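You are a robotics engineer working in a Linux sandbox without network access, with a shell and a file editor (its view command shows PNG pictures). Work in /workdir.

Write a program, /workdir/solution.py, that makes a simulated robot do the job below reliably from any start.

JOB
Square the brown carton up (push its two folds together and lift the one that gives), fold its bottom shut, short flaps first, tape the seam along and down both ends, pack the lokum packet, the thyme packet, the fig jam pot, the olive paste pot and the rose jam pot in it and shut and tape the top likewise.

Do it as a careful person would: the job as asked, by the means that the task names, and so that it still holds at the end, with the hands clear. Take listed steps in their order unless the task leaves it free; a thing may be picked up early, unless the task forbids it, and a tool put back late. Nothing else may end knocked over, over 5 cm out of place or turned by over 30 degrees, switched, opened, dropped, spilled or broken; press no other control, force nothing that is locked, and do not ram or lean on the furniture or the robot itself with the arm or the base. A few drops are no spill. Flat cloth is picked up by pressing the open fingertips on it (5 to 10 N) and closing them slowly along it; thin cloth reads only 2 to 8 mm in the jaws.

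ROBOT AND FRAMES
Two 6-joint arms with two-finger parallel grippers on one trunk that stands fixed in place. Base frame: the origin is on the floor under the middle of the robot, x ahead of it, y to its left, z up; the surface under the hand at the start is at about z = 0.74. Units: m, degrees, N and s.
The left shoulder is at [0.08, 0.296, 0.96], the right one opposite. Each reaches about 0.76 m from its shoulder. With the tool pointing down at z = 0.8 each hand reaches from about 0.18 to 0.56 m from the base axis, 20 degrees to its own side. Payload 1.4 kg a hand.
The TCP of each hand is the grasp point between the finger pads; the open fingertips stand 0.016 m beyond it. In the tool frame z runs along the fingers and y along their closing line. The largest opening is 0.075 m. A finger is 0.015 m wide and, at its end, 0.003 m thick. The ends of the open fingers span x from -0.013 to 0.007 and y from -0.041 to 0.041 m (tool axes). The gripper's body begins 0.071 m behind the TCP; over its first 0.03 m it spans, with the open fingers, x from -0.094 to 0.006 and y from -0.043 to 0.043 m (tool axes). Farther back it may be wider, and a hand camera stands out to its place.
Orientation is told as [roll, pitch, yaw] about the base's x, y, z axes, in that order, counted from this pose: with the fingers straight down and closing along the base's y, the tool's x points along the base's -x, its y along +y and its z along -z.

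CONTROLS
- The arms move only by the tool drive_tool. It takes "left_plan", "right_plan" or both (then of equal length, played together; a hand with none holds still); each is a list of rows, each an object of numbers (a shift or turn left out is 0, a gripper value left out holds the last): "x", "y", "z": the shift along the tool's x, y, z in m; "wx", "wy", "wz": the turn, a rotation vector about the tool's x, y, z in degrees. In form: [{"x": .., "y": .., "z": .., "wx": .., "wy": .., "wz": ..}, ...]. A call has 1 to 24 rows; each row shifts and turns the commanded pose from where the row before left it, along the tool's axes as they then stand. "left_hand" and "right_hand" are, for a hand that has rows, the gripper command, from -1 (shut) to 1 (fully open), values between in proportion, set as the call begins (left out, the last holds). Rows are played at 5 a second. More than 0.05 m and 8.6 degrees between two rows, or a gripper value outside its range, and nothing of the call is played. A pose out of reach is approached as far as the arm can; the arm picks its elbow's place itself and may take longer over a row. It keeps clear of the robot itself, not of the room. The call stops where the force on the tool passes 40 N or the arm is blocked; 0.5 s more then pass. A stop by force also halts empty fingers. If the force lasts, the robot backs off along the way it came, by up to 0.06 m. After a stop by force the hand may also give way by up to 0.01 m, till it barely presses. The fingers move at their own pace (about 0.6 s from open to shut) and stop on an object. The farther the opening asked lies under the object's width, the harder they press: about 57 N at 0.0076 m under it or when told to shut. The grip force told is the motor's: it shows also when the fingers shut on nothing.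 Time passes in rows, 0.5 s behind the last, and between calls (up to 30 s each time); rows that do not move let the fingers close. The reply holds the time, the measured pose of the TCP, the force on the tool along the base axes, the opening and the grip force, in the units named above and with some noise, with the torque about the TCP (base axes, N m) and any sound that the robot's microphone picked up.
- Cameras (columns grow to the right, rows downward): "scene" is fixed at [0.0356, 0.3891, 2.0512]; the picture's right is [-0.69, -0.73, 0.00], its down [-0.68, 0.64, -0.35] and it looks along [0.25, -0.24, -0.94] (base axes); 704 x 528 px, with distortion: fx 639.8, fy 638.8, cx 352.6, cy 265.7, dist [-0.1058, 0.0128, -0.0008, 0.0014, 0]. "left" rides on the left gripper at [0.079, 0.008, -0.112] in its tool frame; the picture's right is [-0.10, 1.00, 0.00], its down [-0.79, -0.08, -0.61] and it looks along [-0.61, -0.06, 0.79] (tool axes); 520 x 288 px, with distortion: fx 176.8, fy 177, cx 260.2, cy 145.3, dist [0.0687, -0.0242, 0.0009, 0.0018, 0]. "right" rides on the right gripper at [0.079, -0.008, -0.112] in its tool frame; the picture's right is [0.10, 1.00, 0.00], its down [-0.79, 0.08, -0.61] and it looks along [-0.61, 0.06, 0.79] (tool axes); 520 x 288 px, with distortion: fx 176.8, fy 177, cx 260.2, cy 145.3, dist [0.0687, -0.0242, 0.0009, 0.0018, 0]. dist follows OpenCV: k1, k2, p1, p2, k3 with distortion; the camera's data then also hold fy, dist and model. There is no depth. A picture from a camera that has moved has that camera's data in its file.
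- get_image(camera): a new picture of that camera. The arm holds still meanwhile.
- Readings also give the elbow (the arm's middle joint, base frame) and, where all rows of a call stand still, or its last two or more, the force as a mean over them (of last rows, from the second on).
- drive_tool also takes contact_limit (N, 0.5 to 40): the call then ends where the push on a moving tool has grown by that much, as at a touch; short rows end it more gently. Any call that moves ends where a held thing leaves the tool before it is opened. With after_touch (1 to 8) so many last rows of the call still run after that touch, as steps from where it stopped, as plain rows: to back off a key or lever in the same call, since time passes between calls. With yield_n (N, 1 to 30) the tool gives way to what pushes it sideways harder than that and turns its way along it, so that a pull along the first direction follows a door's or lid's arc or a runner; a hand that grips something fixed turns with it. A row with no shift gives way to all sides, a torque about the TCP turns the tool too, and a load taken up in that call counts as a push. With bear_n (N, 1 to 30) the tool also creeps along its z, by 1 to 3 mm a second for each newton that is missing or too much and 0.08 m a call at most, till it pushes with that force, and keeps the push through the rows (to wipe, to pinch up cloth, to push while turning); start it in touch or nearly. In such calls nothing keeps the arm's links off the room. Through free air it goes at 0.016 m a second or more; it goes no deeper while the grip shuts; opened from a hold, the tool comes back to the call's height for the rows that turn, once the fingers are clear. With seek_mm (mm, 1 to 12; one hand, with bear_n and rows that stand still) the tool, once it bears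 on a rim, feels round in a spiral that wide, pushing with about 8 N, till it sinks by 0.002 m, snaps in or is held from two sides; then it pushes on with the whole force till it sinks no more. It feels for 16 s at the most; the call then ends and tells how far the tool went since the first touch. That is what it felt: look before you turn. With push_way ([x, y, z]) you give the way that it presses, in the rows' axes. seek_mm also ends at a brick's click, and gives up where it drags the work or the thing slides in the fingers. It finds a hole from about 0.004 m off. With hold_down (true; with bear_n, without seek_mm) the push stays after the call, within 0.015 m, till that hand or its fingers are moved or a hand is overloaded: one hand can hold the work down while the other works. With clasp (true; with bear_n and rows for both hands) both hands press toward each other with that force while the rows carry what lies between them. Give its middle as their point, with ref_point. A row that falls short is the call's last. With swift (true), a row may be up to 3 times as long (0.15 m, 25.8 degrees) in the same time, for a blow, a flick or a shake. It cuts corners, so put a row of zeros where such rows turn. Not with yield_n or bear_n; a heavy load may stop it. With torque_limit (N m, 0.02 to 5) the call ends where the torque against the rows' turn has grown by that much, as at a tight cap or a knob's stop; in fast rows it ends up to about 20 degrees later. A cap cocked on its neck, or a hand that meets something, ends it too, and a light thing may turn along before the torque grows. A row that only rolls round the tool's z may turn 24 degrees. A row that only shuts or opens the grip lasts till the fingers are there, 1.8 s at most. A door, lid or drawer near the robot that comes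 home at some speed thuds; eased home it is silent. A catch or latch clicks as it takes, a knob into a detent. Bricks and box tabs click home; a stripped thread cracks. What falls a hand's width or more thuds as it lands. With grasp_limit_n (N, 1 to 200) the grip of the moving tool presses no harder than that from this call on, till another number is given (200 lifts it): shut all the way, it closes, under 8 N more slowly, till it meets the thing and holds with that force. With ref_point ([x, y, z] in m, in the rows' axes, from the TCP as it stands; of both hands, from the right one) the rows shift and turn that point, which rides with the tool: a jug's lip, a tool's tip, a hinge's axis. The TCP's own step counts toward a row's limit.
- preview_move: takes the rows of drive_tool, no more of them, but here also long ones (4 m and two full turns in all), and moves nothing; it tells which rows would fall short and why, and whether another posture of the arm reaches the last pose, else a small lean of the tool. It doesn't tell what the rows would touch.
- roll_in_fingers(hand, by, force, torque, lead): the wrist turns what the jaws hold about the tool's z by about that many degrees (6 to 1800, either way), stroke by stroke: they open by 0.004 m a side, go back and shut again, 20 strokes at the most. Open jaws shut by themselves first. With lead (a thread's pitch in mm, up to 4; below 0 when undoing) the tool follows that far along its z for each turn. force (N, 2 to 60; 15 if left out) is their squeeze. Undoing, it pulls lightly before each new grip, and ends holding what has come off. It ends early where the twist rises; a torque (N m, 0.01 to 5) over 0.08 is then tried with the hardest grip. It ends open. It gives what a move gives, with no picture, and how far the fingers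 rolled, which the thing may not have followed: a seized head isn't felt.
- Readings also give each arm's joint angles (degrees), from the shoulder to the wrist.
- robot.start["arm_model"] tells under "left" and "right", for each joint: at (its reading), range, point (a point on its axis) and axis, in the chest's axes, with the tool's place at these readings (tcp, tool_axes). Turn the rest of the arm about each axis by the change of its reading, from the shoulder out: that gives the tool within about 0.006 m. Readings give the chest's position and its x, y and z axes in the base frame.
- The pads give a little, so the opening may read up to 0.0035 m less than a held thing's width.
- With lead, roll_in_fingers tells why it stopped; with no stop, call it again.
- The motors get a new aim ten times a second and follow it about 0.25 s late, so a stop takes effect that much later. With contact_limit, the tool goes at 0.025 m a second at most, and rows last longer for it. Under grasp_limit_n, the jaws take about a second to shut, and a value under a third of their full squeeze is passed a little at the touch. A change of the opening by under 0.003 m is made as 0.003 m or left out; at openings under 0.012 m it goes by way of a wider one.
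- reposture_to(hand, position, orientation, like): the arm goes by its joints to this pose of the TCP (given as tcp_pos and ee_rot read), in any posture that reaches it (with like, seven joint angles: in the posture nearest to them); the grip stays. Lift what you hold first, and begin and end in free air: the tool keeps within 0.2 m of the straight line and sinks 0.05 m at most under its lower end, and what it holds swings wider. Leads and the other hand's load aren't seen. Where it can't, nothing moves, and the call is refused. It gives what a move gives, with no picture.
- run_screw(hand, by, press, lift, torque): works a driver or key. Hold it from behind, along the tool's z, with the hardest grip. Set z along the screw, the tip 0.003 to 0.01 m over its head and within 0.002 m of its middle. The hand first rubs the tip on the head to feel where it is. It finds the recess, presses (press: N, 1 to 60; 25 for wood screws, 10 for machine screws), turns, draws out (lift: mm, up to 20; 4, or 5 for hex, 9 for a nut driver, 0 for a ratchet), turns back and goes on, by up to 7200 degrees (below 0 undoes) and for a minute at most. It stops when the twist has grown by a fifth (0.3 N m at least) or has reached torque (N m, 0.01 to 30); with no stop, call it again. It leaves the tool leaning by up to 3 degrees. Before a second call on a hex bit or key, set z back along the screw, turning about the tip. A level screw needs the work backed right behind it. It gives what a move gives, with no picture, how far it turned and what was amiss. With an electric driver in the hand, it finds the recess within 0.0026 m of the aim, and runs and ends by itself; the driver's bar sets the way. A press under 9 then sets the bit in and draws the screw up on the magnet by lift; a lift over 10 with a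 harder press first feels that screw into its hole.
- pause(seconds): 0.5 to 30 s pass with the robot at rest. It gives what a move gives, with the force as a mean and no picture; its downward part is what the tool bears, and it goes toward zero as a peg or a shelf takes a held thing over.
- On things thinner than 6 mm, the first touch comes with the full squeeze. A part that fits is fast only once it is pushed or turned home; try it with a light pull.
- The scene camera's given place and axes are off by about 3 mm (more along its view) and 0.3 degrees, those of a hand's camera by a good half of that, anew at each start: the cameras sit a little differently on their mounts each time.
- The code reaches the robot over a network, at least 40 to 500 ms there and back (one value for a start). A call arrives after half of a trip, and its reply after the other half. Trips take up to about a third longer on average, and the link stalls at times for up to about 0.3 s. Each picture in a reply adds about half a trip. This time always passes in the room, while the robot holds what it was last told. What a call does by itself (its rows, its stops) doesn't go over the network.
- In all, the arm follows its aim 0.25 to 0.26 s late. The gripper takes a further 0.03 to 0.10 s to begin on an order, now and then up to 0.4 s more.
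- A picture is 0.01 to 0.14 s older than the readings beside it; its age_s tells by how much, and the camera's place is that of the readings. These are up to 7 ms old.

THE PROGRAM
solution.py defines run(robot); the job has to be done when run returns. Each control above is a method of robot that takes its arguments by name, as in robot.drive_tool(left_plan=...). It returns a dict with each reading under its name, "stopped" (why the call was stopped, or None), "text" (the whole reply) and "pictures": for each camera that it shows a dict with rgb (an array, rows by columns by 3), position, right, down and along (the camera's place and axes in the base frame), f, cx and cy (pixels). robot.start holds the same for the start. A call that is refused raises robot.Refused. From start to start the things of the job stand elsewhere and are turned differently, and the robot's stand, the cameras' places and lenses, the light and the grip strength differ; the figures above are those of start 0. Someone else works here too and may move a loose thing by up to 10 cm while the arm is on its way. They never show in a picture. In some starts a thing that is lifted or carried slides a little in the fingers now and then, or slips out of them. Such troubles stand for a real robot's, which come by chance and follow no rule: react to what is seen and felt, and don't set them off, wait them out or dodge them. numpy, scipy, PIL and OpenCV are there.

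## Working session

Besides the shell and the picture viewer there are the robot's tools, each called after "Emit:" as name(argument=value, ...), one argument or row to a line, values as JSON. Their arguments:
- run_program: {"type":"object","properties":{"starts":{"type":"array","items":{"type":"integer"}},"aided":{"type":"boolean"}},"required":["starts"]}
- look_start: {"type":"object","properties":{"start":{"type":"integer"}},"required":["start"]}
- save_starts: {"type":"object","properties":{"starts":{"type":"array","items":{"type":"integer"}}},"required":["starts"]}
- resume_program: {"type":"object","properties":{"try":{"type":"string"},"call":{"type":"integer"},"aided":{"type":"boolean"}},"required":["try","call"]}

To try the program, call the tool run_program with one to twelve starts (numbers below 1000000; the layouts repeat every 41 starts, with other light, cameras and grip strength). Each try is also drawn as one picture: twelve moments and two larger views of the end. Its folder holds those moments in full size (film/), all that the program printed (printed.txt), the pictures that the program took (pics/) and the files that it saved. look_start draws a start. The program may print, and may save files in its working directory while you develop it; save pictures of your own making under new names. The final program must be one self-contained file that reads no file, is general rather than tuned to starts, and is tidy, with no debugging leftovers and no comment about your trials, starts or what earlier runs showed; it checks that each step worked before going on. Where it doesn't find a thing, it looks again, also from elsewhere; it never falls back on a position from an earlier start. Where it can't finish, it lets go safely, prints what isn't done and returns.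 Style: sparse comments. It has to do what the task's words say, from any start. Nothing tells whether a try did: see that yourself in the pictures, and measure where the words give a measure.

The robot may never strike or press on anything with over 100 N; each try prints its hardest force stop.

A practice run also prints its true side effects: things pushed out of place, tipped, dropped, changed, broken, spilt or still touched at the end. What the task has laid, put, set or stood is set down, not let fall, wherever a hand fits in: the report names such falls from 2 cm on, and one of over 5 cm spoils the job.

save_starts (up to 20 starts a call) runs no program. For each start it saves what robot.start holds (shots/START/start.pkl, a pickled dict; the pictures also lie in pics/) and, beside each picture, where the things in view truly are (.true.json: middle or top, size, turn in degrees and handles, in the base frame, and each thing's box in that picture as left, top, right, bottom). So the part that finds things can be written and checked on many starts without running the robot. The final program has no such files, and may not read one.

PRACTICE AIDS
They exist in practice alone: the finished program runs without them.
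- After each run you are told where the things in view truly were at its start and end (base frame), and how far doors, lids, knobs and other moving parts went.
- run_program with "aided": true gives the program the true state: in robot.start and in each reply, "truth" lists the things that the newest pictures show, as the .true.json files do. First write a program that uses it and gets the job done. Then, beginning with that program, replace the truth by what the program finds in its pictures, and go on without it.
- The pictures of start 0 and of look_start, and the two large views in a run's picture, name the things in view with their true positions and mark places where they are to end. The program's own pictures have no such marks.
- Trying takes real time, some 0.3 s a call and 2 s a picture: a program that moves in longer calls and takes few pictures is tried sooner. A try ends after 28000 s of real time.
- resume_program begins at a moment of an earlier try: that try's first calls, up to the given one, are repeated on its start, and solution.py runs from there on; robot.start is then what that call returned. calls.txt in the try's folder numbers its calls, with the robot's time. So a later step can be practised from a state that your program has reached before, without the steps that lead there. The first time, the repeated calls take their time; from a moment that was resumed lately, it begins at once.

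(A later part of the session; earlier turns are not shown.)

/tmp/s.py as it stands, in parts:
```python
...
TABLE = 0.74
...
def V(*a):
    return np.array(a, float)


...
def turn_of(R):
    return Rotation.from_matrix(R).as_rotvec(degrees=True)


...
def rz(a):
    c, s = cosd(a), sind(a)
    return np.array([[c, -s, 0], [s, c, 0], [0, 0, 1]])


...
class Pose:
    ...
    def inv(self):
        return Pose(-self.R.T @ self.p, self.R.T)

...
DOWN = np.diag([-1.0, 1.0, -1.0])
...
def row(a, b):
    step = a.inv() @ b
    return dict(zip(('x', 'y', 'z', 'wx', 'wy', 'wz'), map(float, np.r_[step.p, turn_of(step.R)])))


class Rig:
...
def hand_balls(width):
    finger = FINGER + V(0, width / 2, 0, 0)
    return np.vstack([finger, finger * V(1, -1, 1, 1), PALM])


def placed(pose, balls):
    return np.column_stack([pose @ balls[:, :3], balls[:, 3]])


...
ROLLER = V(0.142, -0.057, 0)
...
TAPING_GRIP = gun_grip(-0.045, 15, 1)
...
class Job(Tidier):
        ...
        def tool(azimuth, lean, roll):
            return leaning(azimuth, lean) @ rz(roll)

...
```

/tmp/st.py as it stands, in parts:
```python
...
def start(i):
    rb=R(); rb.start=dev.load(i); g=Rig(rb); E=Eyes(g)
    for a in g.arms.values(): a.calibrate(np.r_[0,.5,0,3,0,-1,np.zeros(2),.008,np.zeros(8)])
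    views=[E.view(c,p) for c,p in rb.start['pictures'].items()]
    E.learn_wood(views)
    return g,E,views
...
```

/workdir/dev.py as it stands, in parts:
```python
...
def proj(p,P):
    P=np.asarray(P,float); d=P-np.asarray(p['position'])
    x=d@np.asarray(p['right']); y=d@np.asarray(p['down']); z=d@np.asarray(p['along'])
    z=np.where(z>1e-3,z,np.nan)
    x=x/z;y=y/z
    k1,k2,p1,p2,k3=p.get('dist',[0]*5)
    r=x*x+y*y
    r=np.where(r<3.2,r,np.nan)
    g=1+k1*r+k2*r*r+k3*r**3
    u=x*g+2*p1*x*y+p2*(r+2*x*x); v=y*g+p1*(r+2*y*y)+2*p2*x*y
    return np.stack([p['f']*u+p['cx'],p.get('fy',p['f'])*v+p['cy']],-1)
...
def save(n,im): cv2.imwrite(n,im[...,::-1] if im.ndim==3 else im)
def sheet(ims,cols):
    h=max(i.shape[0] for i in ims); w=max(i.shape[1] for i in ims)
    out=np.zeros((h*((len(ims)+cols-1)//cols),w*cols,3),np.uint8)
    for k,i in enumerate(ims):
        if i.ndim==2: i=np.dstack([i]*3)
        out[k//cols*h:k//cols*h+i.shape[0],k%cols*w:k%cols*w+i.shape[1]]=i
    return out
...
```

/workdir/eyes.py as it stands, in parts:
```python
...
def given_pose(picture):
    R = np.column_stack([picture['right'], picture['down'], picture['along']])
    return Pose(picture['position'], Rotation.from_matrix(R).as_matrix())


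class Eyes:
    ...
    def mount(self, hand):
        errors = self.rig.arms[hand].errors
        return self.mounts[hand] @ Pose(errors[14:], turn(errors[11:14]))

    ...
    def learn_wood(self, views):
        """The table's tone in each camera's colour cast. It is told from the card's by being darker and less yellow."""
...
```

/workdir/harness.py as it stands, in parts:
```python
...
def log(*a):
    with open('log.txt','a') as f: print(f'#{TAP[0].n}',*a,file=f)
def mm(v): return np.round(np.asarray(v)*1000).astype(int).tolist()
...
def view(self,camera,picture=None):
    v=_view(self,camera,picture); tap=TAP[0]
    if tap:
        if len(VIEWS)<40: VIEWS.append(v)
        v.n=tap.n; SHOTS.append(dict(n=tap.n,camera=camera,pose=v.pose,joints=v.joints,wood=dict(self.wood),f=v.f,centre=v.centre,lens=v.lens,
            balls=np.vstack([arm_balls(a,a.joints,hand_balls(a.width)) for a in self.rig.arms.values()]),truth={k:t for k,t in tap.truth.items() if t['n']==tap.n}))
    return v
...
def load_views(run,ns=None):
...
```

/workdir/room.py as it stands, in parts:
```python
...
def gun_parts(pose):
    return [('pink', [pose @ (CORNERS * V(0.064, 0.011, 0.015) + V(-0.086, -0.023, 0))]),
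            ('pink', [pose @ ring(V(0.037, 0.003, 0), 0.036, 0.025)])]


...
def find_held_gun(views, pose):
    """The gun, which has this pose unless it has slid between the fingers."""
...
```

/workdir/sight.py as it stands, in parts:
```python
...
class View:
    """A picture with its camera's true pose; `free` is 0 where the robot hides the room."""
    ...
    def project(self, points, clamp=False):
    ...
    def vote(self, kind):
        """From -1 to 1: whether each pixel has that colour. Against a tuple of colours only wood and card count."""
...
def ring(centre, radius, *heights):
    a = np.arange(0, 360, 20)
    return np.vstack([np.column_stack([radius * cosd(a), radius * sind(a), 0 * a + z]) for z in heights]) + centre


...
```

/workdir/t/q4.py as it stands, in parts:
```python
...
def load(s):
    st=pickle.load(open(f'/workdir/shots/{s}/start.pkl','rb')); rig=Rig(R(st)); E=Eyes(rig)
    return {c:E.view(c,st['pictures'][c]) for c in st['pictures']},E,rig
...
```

View /workdir/v/a.png

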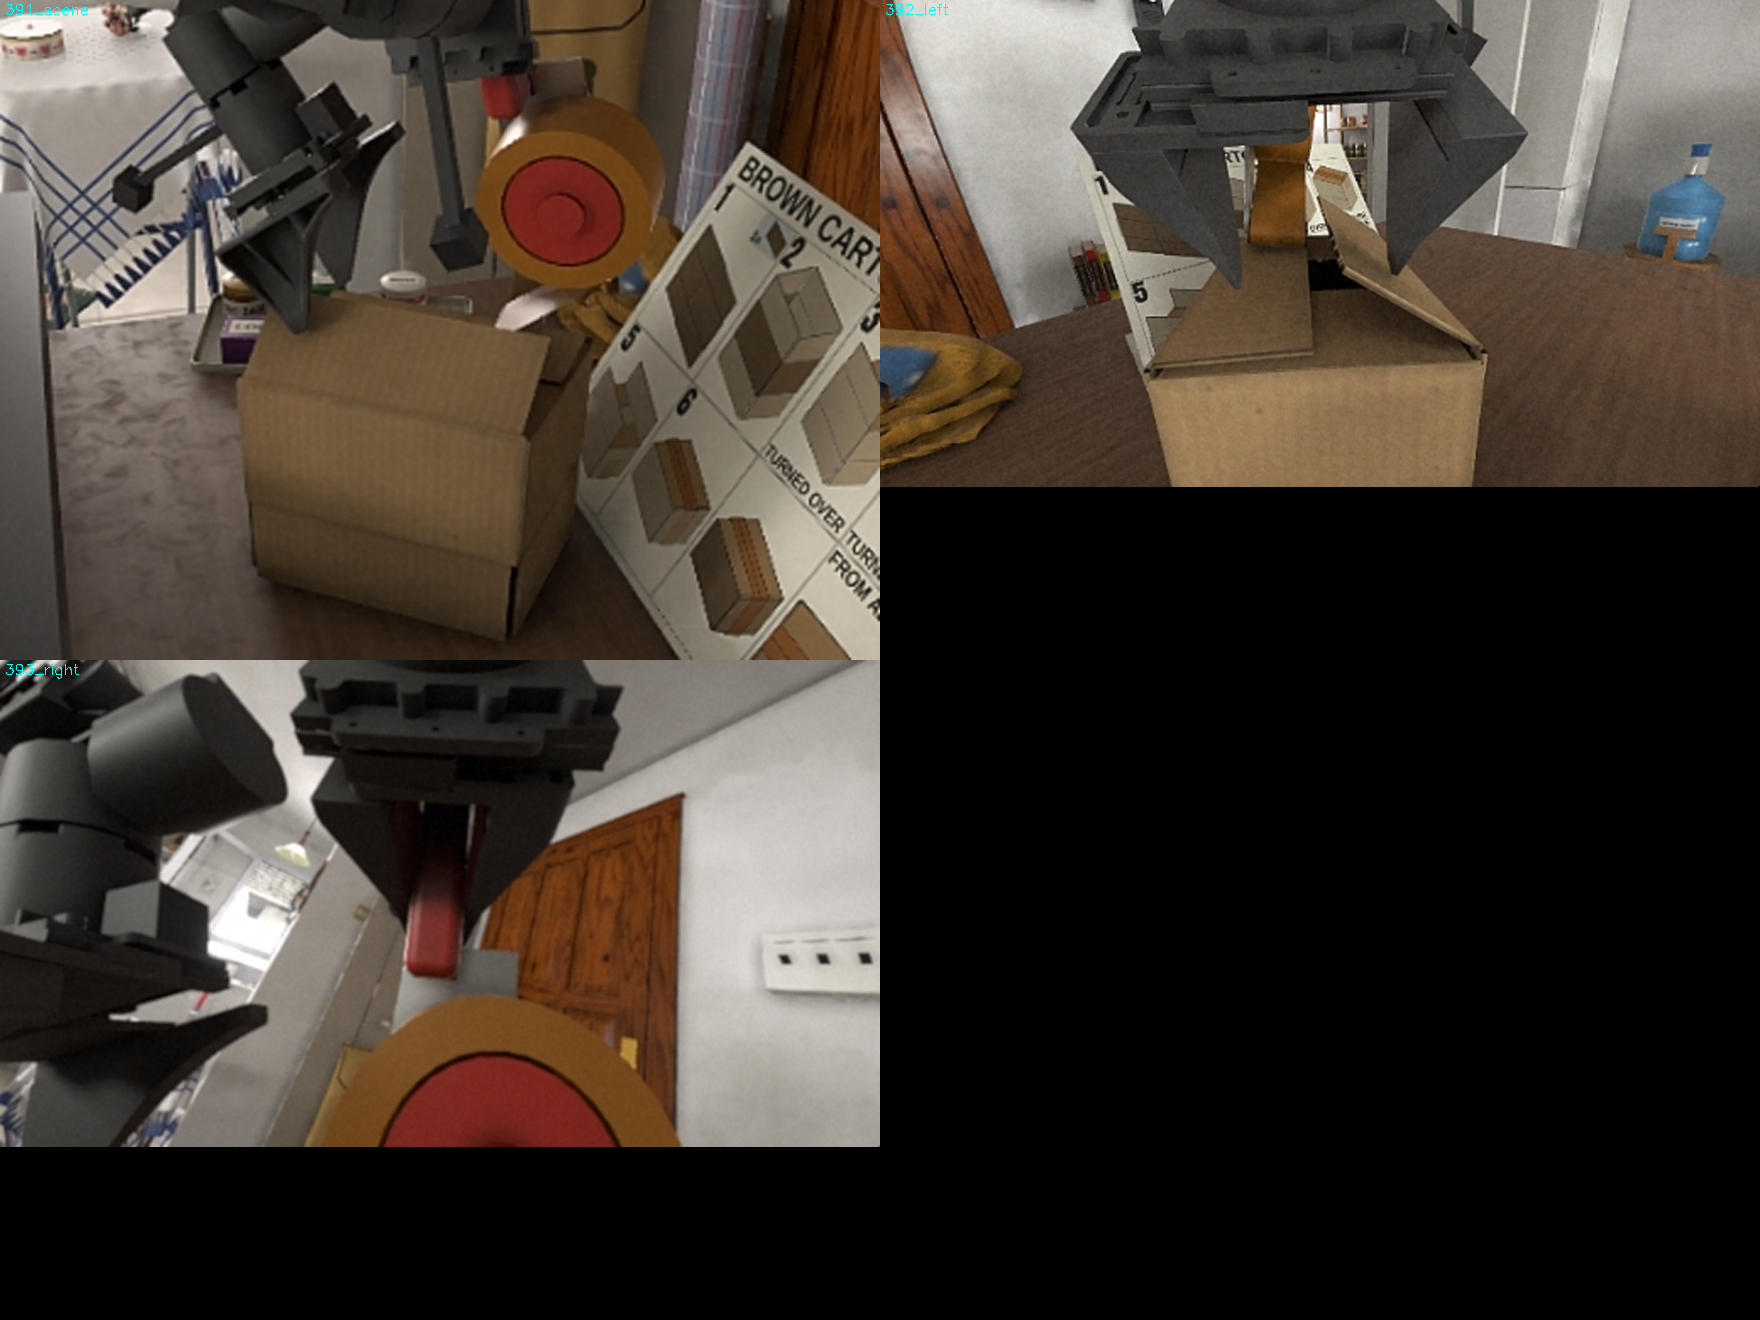

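```bash
cd /workdir; grep -n -A32 'def find_held_gun' room.py; grep -n -B1 -A3 'ROLLER =\|TAPING_GRIP =\|def gun_grip\|def lying_gun\|GUN_BALLS =' *.py | grep -v '^solution\|^job\|^lab'; grep -h 'note seat' runs/08[1-7]*/log.txt | awk '{print $4,$5,$6}' | python -c "
import sys,numpy as np
a=np.loadtxt(sys.stdin); print(len(a)); print(np.percentile(a,[0,2,10,50,90,98,100],axis=0).round(1))"; grep -h 'note gun top' runs/08[1-7]*/log.txt | sed 's/.*roller \[//; s/\] off \[/, /; s/\].*//; s/,//g' | awk 'NF==6' | python -c "
import sys,numpy as np
a=np.loadtxt(sys.stdin); print(len(a)); print(np.percentile(a,[0,2,10,50,90,98,100],axis=0).round(1))"
```

```text
64:def find_held_gun(views, pose):
65-    """The gun, which has this pose unless it has slid between the fingers."""
66-    def slid(x):
67-        return pose @ Pose((x[0] - 0.045, 0, x[1] - 0.008), ry(x[2])) @ Pose((0.045, 0, 0.008))
68-
69-    fits = [climb(lambda x: overlap(views, gun_parts(slid(x)))[0], V(0, 0, angle), (0.003, 0.003, 3), 2) for angle in (0, 20, 40, -20)]
70-    return slid(max(fits, key=lambda fit: fit[1])[0])
71-
72-
73-def good_part(name, pose):
74-    colour, half, is_round = GOODS[name]
75-    return [(colour, [pose @ (ring(V(0, 0, 0), half[0], half[2] - 0.01, half[2]) if is_round else CORNERS * half)])]
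76-
77-
78-def good_pose(name, x, lie=UPRIGHT):
79-    """A good at a place, tipped forward by its lie's first angle after being spun by the second."""
80-    R = ry(lie[0]) @ rz(lie[1])
81-    return on_table(*x) @ Pose((0.003 + abs(R[2]) @ GOODS[name][1]) * Z, R)
82-
83-
84-def find_good(views, name, allowed):
85-    colour, half, is_round = GOODS[name]
86-    votes = ndi.grey_closing(chart(views, colour, 0.002 + 2 * half[2] if is_round else 1.5 * half[2]), 5)
87-    x, score = search([(votes, lambda u, v: spot(u, v, half[0], 0.012) if is_round else patch(u, v, *half[:2] + 0.004, 0.016))],
88-                      [0] if is_round else range(0, 180, 15), allowed)
89-    if score < 0.33:
90-        return None
91-    fits = [climb(lambda x: overlap(views, good_part(name, good_pose(name, x)))[0], x + V(0, 0, yaw), (0.004, 0.004, 8 * (not is_round)), 3)
92-            for yaw in ([0] if is_round else (0, 45, 90, 135))]
93-    return max(fits, key=lambda fit: fit[1])[0]
94-
95-
96-def fit_fallen(views, name, lie, x):
--
--
room.py-49-
room.py:50:def lying_gun(x):
room.py-51-    return on_table(*x) + 0.029 * Z
room.py-52-
room.py-53-
--
--
--
--
table.py-4-
table.py:5:ROLLER = V(0.142, -0.057, 0)
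table.py:6:GUN_BALLS = np.array([[x, -0.023, 0, 0.019] for x in np.linspace(-0.14, -0.02, 6)]
table.py-7-                     + [[0.037 + 0.03 * cosd(a), 0.003 + 0.03 * sind(a), 0, 0.034] for a in range(0, 360, 60)]
table.py-8-                     + [[0.13, -0.047, -0.012, 0.022], [0.13, -0.047, 0.012, 0.022], [0.1, -0.04, 0, 0.03]])
table.py-9-HOLD = V(-0.003, 0, 0.006)
--
table.py-12-
table.py:13:def gun_grip(along, lean, flip, tilt=0):
table.py-14-    """The tool in the gun's axes; with a flip of 1 its camera faces the roller."""
table.py-15-    return tip_at(V(along, -0.023, -0.018), rx(tilt) @ axes(V(sind(lean), 0, -cosd(lean)), x=flip * X))
table.py-16-
table.py-17-
table.py:18:TAPING_GRIP = gun_grip(-0.045, 15, 1)
table.py-19-
table.py-20-
table.py-21-def carried(place, start, goal):
74
[[-10.8   0.  -55.3]
 [ -4.5   0.  -16.8]
 [ -1.5   0.   -4.8]
 [  0.    0.    0.7]
 [  1.2   0.    5.1]
 [  2.9  -0.    8.1]
 [  3.1   0.    8.6]]
73
[[ -1.  -61.  113.   -9.   -3.   -5. ]
 [ -1.  -60.  115.   -9.   -1.6  -4. ]
 [  0.  -59.8 116.   -5.8   0.   -3. ]
 [  1.  -56.  183.   -1.    5.   -1. ]
 [  3.  -52.  186.    4.    9.    0. ]
 [  4.  -51.  187.6   5.   11.6   0.6]
 [  5.  -51.  188.    5.   12.    2. ]]
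```

```bash
cd /workdir && sed -n 36,63p room.py; cat > t/s1.py <<'EOF'
import sys; sys.path.insert(0,'/workdir')
from harness import *
import json
from eyes import given_pose
def seat_of(run,f,mount,wood=V(4.1,.6,-.02)):
    d=sorted(glob.glob(f'/workdir/runs/{run}*'))[0]; p=json.load(open(f'{d}/pics/{f}.json')); p['rgb']=cv2.imread(f'{d}/pics/{f}.png')[...,::-1].copy()
    cam=given_pose(p); tool=cam@mount.inv()
    v=View('right',p,cam,placed(tool,hand_balls(.022)),{'right':wood})
    seat=tool.inv()@find_held_gun([v],tool@TAPING_GRIP.inv()); G=TAPING_GRIP@seat
    return mm(G@ROLLER-ROLLER),turn_of(G.R).round(1),mm(G@V(-.045,-.023,-.008)-V(-.045,-.023,-.008)),v,tool,seat
if __name__=='__main__':
    sys.path.insert(0,'/workdir/t'); from q4 import load
    from dev import save,sheet
    views,E,rig=load(5044); E.learn_wood(list(views.values())); ims=[]
    for run,f in (('096_start5044','363_right'),('097','393_right')):
        r=seat_of(run,f,E.mounts['right'],E.wood['right']); print(r[:3]); v,tool,seat=r[3:]; im=cv2.resize(v.rgb,None,fx=2,fy=2)
        for pose,c in ((tool@TAPING_GRIP.inv(),(0,255,0)),(tool@seat,(0,255,255))):
            for _,parts in gun_parts(pose):
                for P in parts: cv2.polylines(im,[cv2.convexHull(np.int32(2*v.project(P,True)))],True,c,1)
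        ims.append(im[::-1,::-1][:,250:800])
    save('/workdir/v/a.png',sheet(ims,2))
EOF
python t/s1.py; for f in runs/08[1-7]*/log.txt; do grep -E 'note seat|note gun top' $f | sed 's/.*note seat [^ ]* [^ ]* /S /; s/.*roller \[\([-0-9]*\),.*off \[\([-0-9]*\),.*/R \1 \2/' | tr '\n' ' '; echo -n '| '; done
```

```text
def find_leaflet(views, front):
    def foot(u, v):
        return patch(u - 0.012, v, 0.012, 0.21) - 0.5 * patch(u + 0.012, v, 0.012, 0.21) - 0.5 * patch(u - 0.004, abs(v) - 0.23, 0.008, 0.016)

    x, score = search([(chart(views, 'pale', 0), foot)], range(-36, 37, 4), abs(GRID[..., 0] - front - 0.42) < 0.2)
    x = climb(lambda x: overlap(views, [('pale', Boxes(leaflet_face(x)).corners())])[0], x, (0.004, 0.008, 2), 1)[0]
    return fit_edges(views, leaflet_face, x, V(0.01, 0.02, 3)) if score > 0.3 else None


def gun_parts(pose):
    return [('pink', [pose @ (CORNERS * V(0.064, 0.011, 0.015) + V(-0.086, -0.023, 0))]),
            ('pink', [pose @ ring(V(0.037, 0.003, 0), 0.036, 0.025)])]


def lying_gun(x):
    return on_table(*x) + 0.029 * Z


def find_gun(views, allowed):
    red, warm = chart(views, 'red', 0.045), chart(views, 'warm', 0.05)
    x, score = search([(red, lambda u, v: patch(u + 0.086, v + 0.023, 0.06, 0.011, 0.012) + 0.5 * spot(u - 0.037, v - 0.003, 0.036, 0.016)),
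                       (warm, lambda u, v: spot(u - 0.037, v - 0.003, 0.053, 0.016))], range(-180, 180, 6), allowed)
    if score < 0.25:
        return None
    starts = [x + rz(x[2]) @ V(along, 0, 0) for along in (0, 0.045, -0.045, 0.09, -0.09)]
    return max((climb(lambda x: overlap(views, gun_parts(lying_gun(x)))[0], start, (0.004, 0.004, 2)) for start in starts), key=lambda fit: fit[1])[0]


([-12, 0, -49], array([-0., 20., -0.]), [-3, 0, 16])
([6, 0, 0], array([-0. , -1.5,  0. ]), [6, 0, -5])
S -0.2 R 0 -1 S -1.5 R 3 1 | S 3.8 R -1 -4 S 3.7 R 2 -3 | S 3.0 R 0 -1 S -0.4 R 3 0 | S -2.6 R 0 5 S -1.9 R 1 5 | S -3.4 R 2 2 S -6.8 R 3 0 | S 3.7 R -1 -7 S 4.7 R 5 -8 | S -0.8 R 0 4 S -1.5 R 2 5 | S 8.3 R 1 -9 S -3.0 R -1 -5 | | S -4.5 R 1 -4 S 3.8 R 0 -5 | S 5.2 R 0 -1 S 7.9 R 3 1 | S 6.4 R 1 2 S 2.6 R 1 -1 | S 4.5 R -1 0 S 1.9 R 1 0 | | S -0.0 R 2 -2 S -3.0 R 3 -1 | S 1.5 R 1 4 S 1.5 R 3 2 | S 5.3 R 1 -4 S 3.0 R 3 0 | S -0.0 R 2 2 S -0.0 R 3 1 | S -9.0 R 2 0 S -2.3 R 3 0 | S 6.4 R 1 -3 S 1.3 R 0 -2 | S 1.5 R -1 1 S 1.5 R 2 -1 | S 3.8 R 2 1 | S -15.3 R 0 -4 S -18.0 R 3 -1 | S -0.0 R 0 0 S -55.3 S -1.5 R 1 2 | S -4.9 R 2 -4 S -5.2 R 2 -1 | S 3.0 R 1 -1 S -0.6 R 1 -1 | | S 4.5 R 1 -7 S 8.6 R 2 -9 | S -2.3 R 2 -3 S 5.4 R 4 -3 | S -0.9 R 1 0 S 0.8 R 1 3 | S -4.1 R 2 2 S 0.7 R 3 4 | S 4.9 R 1 3 S 3.0 R 1 4 | S 4.5 R 1 -6 | | S -2.3 R 1 4 S 4.5 R 3 -1 | S 2.2 R 0 5 S 3.8 R 2 4 | S -2.3 R 2 -2 S -3.0 R 4 -1 | S 0.8 R 1 -1 S -1.7 R 4 -3 | S -3.2 R 0 1 S -0.2 R 1 -1 | S 1.1 R 1 -9 S 0.8 R 1 -4 | S -7.5 R 3 -5 | S -2.4 R 0 -3 S 0.7 R 2 -6 | 
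```

View /workdir/v/a.png

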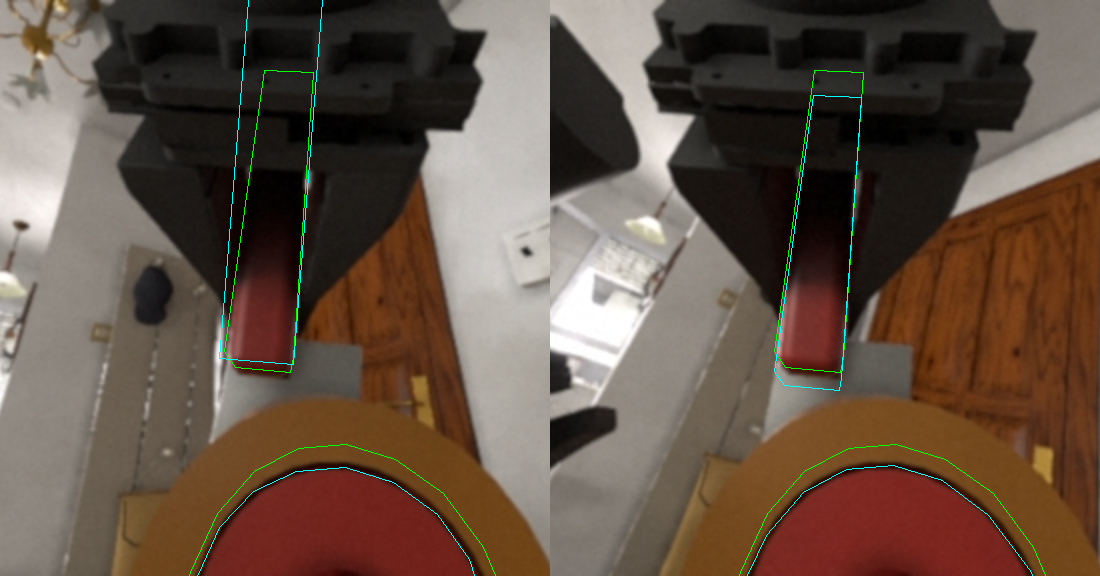

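```bash
cd /workdir && cat > t/s2.py <<'EOF'
import sys; sys.path.insert(0,'/workdir'); sys.path.insert(0,'/workdir/t')
from s1 import *
F=Pose((0.4235,-0.09,TABLE),rz(54))
said=Pose([0.462,-0.1153,1.123],Rotation.from_euler('xyz',[-49.9,-69.6,104.9],degrees=True).as_matrix()@DOWN)
G=F.inv()@said@TAPING_GRIP.inv(); print(G.R.round(3),mm(G.p),mm(G@ROLLER))
from dev import save,sheet
ims=[]
for d in sorted(glob.glob('/workdir/runs/096*')+glob.glob('/workdir/runs/088*')):
    J=lambda f: json.load(open(f))
    fs=sorted(glob.glob(d+'/pics/*_right.json'),key=lambda f:int(os.path.basename(f).split('_')[0]))
    fs=[f for f in fs if int(os.path.basename(f).split('_')[0])>200 and J(f)['along'][2]>.3 and J(f)['position'][2]>1.0 and J(f)['down'][2]>.8]
    for f in fs[:1]:
        im=cv2.imread(f[:-4]+'png')[...,::-1][::-1,::-1][100:,150:370].copy(); cv2.putText(im,d.split('start')[1],(2,12),0,.5,(0,255,255)); ims.append(im)
save('/workdir/v/a.png',sheet(ims,8))
EOF
python t/s2.py
```

```text
[[ 0.04   0.048 -0.998]
 [-0.265 -0.963 -0.057]
 [-0.963  0.267 -0.026]] [3, -81, 345] [6, -63, 193]
```

View /workdir/v/a.png

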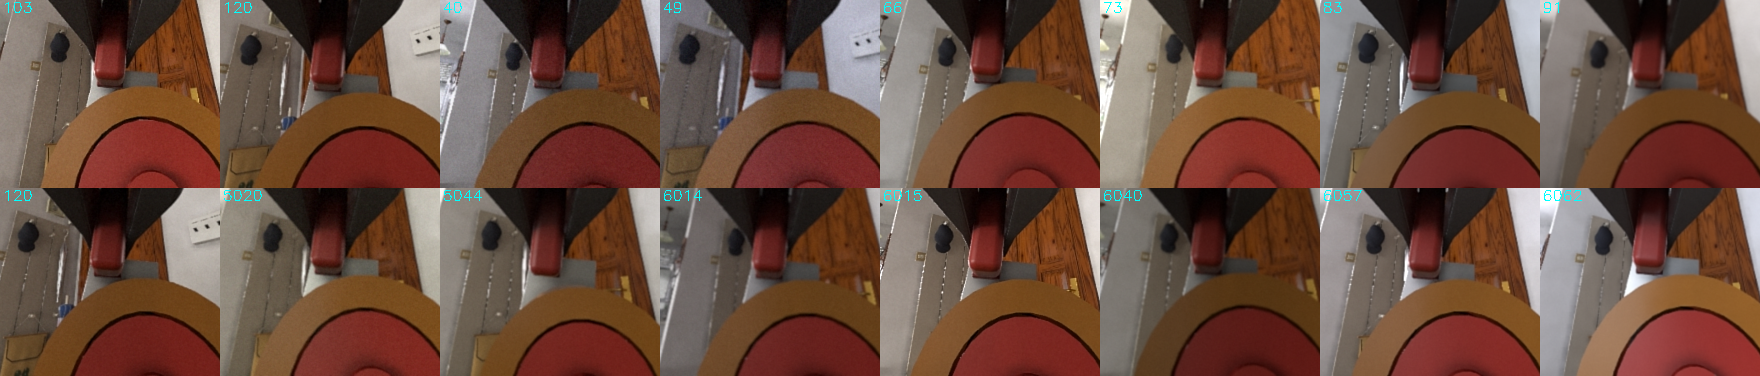

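```bash
cd /workdir; grep -n -A26 'def lift' table.py; grep -n -A22 'def put_down' table.py; grep -n -A8 '^def ring' *.py | grep -v '^solution\|^job\|^lab' | head -12; cat > t/s3.py <<'EOF'
import sys; sys.path.insert(0,'/workdir')
from harness import *
def hub_mask(view,pose):
    zone=np.zeros(view.rgb.shape[:2],np.uint8)
    cv2.fillConvexPoly(zone,cv2.convexHull(np.int32(view.project(pose@ring(V(0.037,0.003,0.025),0.05,0),True))),1)
    return ndi.binary_fill_holes(ndi.binary_opening((view.vote('pink')>0)&(zone>0),iterations=2))
def shift(a,b): return (a^b).sum()/np.sqrt(a.sum()+1)/2.5
st=pickle.load(open('/workdir/shots/5044/start.pkl','rb'))
class R: start=st
E=Eyes(Rig(R)); M=E.mounts['right']
out=[]; ims=[]
for d in sorted(glob.glob('/workdir/runs/08[1-7]*')):
    L=[l for l in open(d+'/log.txt') if 'note seat' in l or 'note gun' in l]
    ns=[int(l.split()[0][1:]) for l in L]
    if not ns: continue
    Vs={v.n:v for v in load_views(os.path.basename(d),ns) if v.camera=='right'}; row=[]
    for l,n in zip(L,ns):
        if n not in Vs: continue
        v=Vs[n]; m=hub_mask(v,v.pose@M.inv()@TAPING_GRIP.inv())
        if 'seat' in l: ref=m; row.append(f'| S{float(l.split()[-1]):.0f} a{m.sum()}')
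        else: row.append('%.1f'%shift(ref,m)); out.append(shift(ref,m))
    print(d[-11:],*row)
print(np.percentile(out,[50,90,99,100]))
EOF
python t/s3.py
```

```text
97:    def lift(self, hand, name, balls, height):
98-        arm = self.arms[hand]
99-        self.homes.setdefault(name, self.places[name])
100-        self.taken[hand], self.held[hand], arm.carries = (name, self.places.pop(name), arm.aim.pose), balls, arm.width
101-        self.move(hand, arm.aim.pose + height * Z, speed=0.08)
102-
103-    def put_down(self, hand):
104-        """Puts what the hand carries back where it took it."""
105-        arm, (name, place, pose) = self.arms[hand], self.taken[hand]
106-        self.travel(hand, pose + 0.08 * Z, skip=['tray'])
107-        self.move(hand, pose + 0.012 * Z, speed=0.1)
108-        self.move(hand, pose, speed=0.03)
109-        self.unload(hand)
110-        self.places[name] = place
111-        self.move(hand, pose - 0.002 * Z, speed=0.03)
112-        self.rig.jaws(hand, max(0.06, arm.width + 0.016))
113-        self.move(hand, back(pose, 0.06) + 0.012 * Z, speed=0.1)
114-
115-    def unload(self, hand):
116-        self.arms[hand].load, self.arms[hand].carries, self.held[hand] = None, 0, NOTHING
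117-        return self.taken.pop(hand)[0]
118-
119-    def regrip(self, name, goals, tip=0, place=None):
120-        """The ways to carry a good to one of the goals and to tip it back by an angle meanwhile, as `choose` takes them."""
121-        def aims(option):
122-            goal, spin, flip, lean, tilt = option
123-            at = (self.places[name] if place is None else place) + spin * Z
103:    def put_down(self, hand):
104-        """Puts what the hand carries back where it took it."""
105-        arm, (name, place, pose) = self.arms[hand], self.taken[hand]
106-        self.travel(hand, pose + 0.08 * Z, skip=['tray'])
107-        self.move(hand, pose + 0.012 * Z, speed=0.1)
108-        self.move(hand, pose, speed=0.03)
109-        self.unload(hand)
110-        self.places[name] = place
111-        self.move(hand, pose - 0.002 * Z, speed=0.03)
112-        self.rig.jaws(hand, max(0.06, arm.width + 0.016))
113-        self.move(hand, back(pose, 0.06) + 0.012 * Z, speed=0.1)
114-
115-    def unload(self, hand):
116-        self.arms[hand].load, self.arms[hand].carries, self.held[hand] = None, 0, NOTHING
117-        return self.taken.pop(hand)[0]
118-
119-    def regrip(self, name, goals, tip=0, place=None):
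120-        """The ways to carry a good to one of the goals and to tip it back by an angle meanwhile, as `choose` takes them."""
121-        def aims(option):
122-            goal, spin, flip, lean, tilt = option
123-            at = (self.places[name] if place is None else place) + spin * Z
124-            start = good_pose(name, at, lie)
125-            take = tip_at(V(*start.p[:2], max(start.p[2], 2 * start.p[2] - TABLE - 0.026)), rz(at[2]) @ ry(lean) @ rx(tilt) @ leaning(lie[1] + flip, 0), HOLD)
sight.py:236:def ring(centre, radius, *heights):
sight.py-237-    a = np.arange(0, 360, 20)
sight.py-238-    return np.vstack([np.column_stack([radius * cosd(a), radius * sind(a), 0 * a + z]) for z in heights]) + centre
sight.py-239-
sight.py-240-
sight.py-241-def overlap(views, parts):
sight.py-242-    """The votes inside the parts' outlines, and the pixels seen there. A part is a colour and its convex lumps."""
sight.py-243-    votes = seen = 0
sight.py-244-    for view in views:
--
81_start102 | S-0 a7021 0.5 0.7 1.2 0.4 | S-2 a7253 0.7 0.8 1.0 0.5
081_start23 | S4 a7182 0.5 0.6 1.3 0.8 | S4 a7526 0.5 0.5 1.5 0.8
081_start24 | S3 a6483 0.1 0.3 1.2 0.5 | S-0 a6673 0.2 0.4 1.2 0.7
081_start25 | S-3 a7175 0.9 0.9 1.2 0.5 | S-2 a7251 0.8 0.9 1.2 0.5
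081_start26 | S-3 a5340 0.7 0.7 1.3 0.4 | S-7 a6069 0.9 1.0 1.7 0.4
081_start27 | S4 a7234 0.5 0.4 1.0 0.5 | S5 a7257 0.6 0.6 1.1 0.5
081_start44 | S-1 a7525 0.5 0.5 1.0 0.4 | S-2 a6986 0.5 0.5 1.4 0.4
081_start94 | S8 a7186 0.5 0.5 1.2 0.7 | S-3 a6450 0.7 0.6 1.4 0.5
083_start28 | S-4 a5891 0.4 0.3 1.5 0.8 | S4 a6425 0.6 0.6 1.3 0.8
083_start29 | S5 a6817 0.4 0.5 1.0 0.8 | S8 a6345 0.3 0.4 1.0 0.6
083_start30 | S6 a7397 0.3 0.2 1.4 0.6 | S3 a6965 0.7 0.7 1.3 0.7
083_start31 | S4 a7824 0.5 0.4 0.9 0.7 | S2 a6669 0.7 0.7 1.3 0.4
083_start33 | S-0 a7916 0.1 0.3 0.9 0.8 | S-3 a8185 0.5 0.4 0.9 0.7
083_start35 | S2 a6280 0.5 0.6 1.2 0.4 | S2 a6286 0.5 0.6 1.2 0.6
083_start36 | S5 a7319 0.7 0.7 1.2 0.6 | S3 a7492 0.2 0.2 1.0 0.5
84_start100 | S-0 a7359 0.8 0.6 1.5 0.7 | S-0 a7389 0.8 0.8 1.4 0.7
84_start101 | S-9 a6436 0.3 0.5 0.9 0.5 | S-2 a7202 0.2 0.2 1.1 0.6
084_start32 | S6 a7535 0.3 0.3 0.9 0.5 | S1 a7623 0.5 0.6 1.3 0.4
084_start37 | S2 a7617 0.8 1.0 1.3 0.4 | S2 a7406 0.9 1.1 1.5 0.6
084_start38 | S4 a7202 0.6 0.7 1.4 0.6
084_start39 | S-15 a6440 0.7 0.9 1.2 0.8 | S-18 a6733 0.4 0.5 1.2 0.7
084_start55 | S-0 a7273 0.7 0.6 1.2 0.4 | S-55 a5358 | S-2 a7178 0.8 0.6 1.2 0.5
084_start76 | S-5 a5385 0.4 0.4 1.1 0.6 | S-5 a6311 0.3 0.2 1.0 0.5
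85_start143 | S3 a6908 0.8 0.8 1.5 0.6 | S-1 a6153 0.8 0.5 1.3 0.8
085_start48 | S4 a7080 0.6 0.5 1.5 0.8 | S9 a7286 0.7 0.4 1.3 0.8
085_start50 | S-2 a6731 0.9 0.7 1.7 0.7 | S5 a6950 0.8 0.8 1.3 0.7
085_start64 | S-1 a6966 0.5 0.6 1.3 0.5 | S1 a7155 0.3 0.3 1.2 0.4
085_start79 | S-4 a7609 0.8 0.9 1.5 0.7 | S1 a6974 0.4 0.3 1.4 4.1
085_start85 | S5 a7407 0.6 0.6 1.1 0.7 | S3 a7620 0.2 0.2 0.9 0.6
085_start96 | S4 a6806 0.6 0.6 1.5 1.1
087_start43 | S-2 a5604 0.6 0.8 1.1 0.8 | S4 a6598 0.6 0.7 1.1 0.7
087_start46 | S2 a7162 0.4 0.3 1.2 0.5 | S4 a7065 0.2 0.3 1.1 0.7
087_start47 | S-2 a6880 0.6 0.4 1.1 0.8 | S-3 a6989 0.9 0.8 1.1 0.7
087_start52 | S1 a6872 0.7 0.8 1.4 0.5 | S-2 a6904 0.9 1.0 1.2 7.5
087_start56 | S-3 a6333 0.3 0.2 0.8 0.7 | S-0 a6934 0.5 0.4 1.0 0.4
087_start58 | S1 a6719 0.4 0.5 1.2 0.4 | S1 a6840 0.1 0.2 0.7 0.5
087_start62 | S-8 a6469 0.8 0.7 1.2 0.4
087_start96 | S-2 a7284 0.3 0.5 1.4 0.9 | S1 a6823 1.1 0.6 1.4 0.7
[0.677 1.278 1.683 7.5  ]
```

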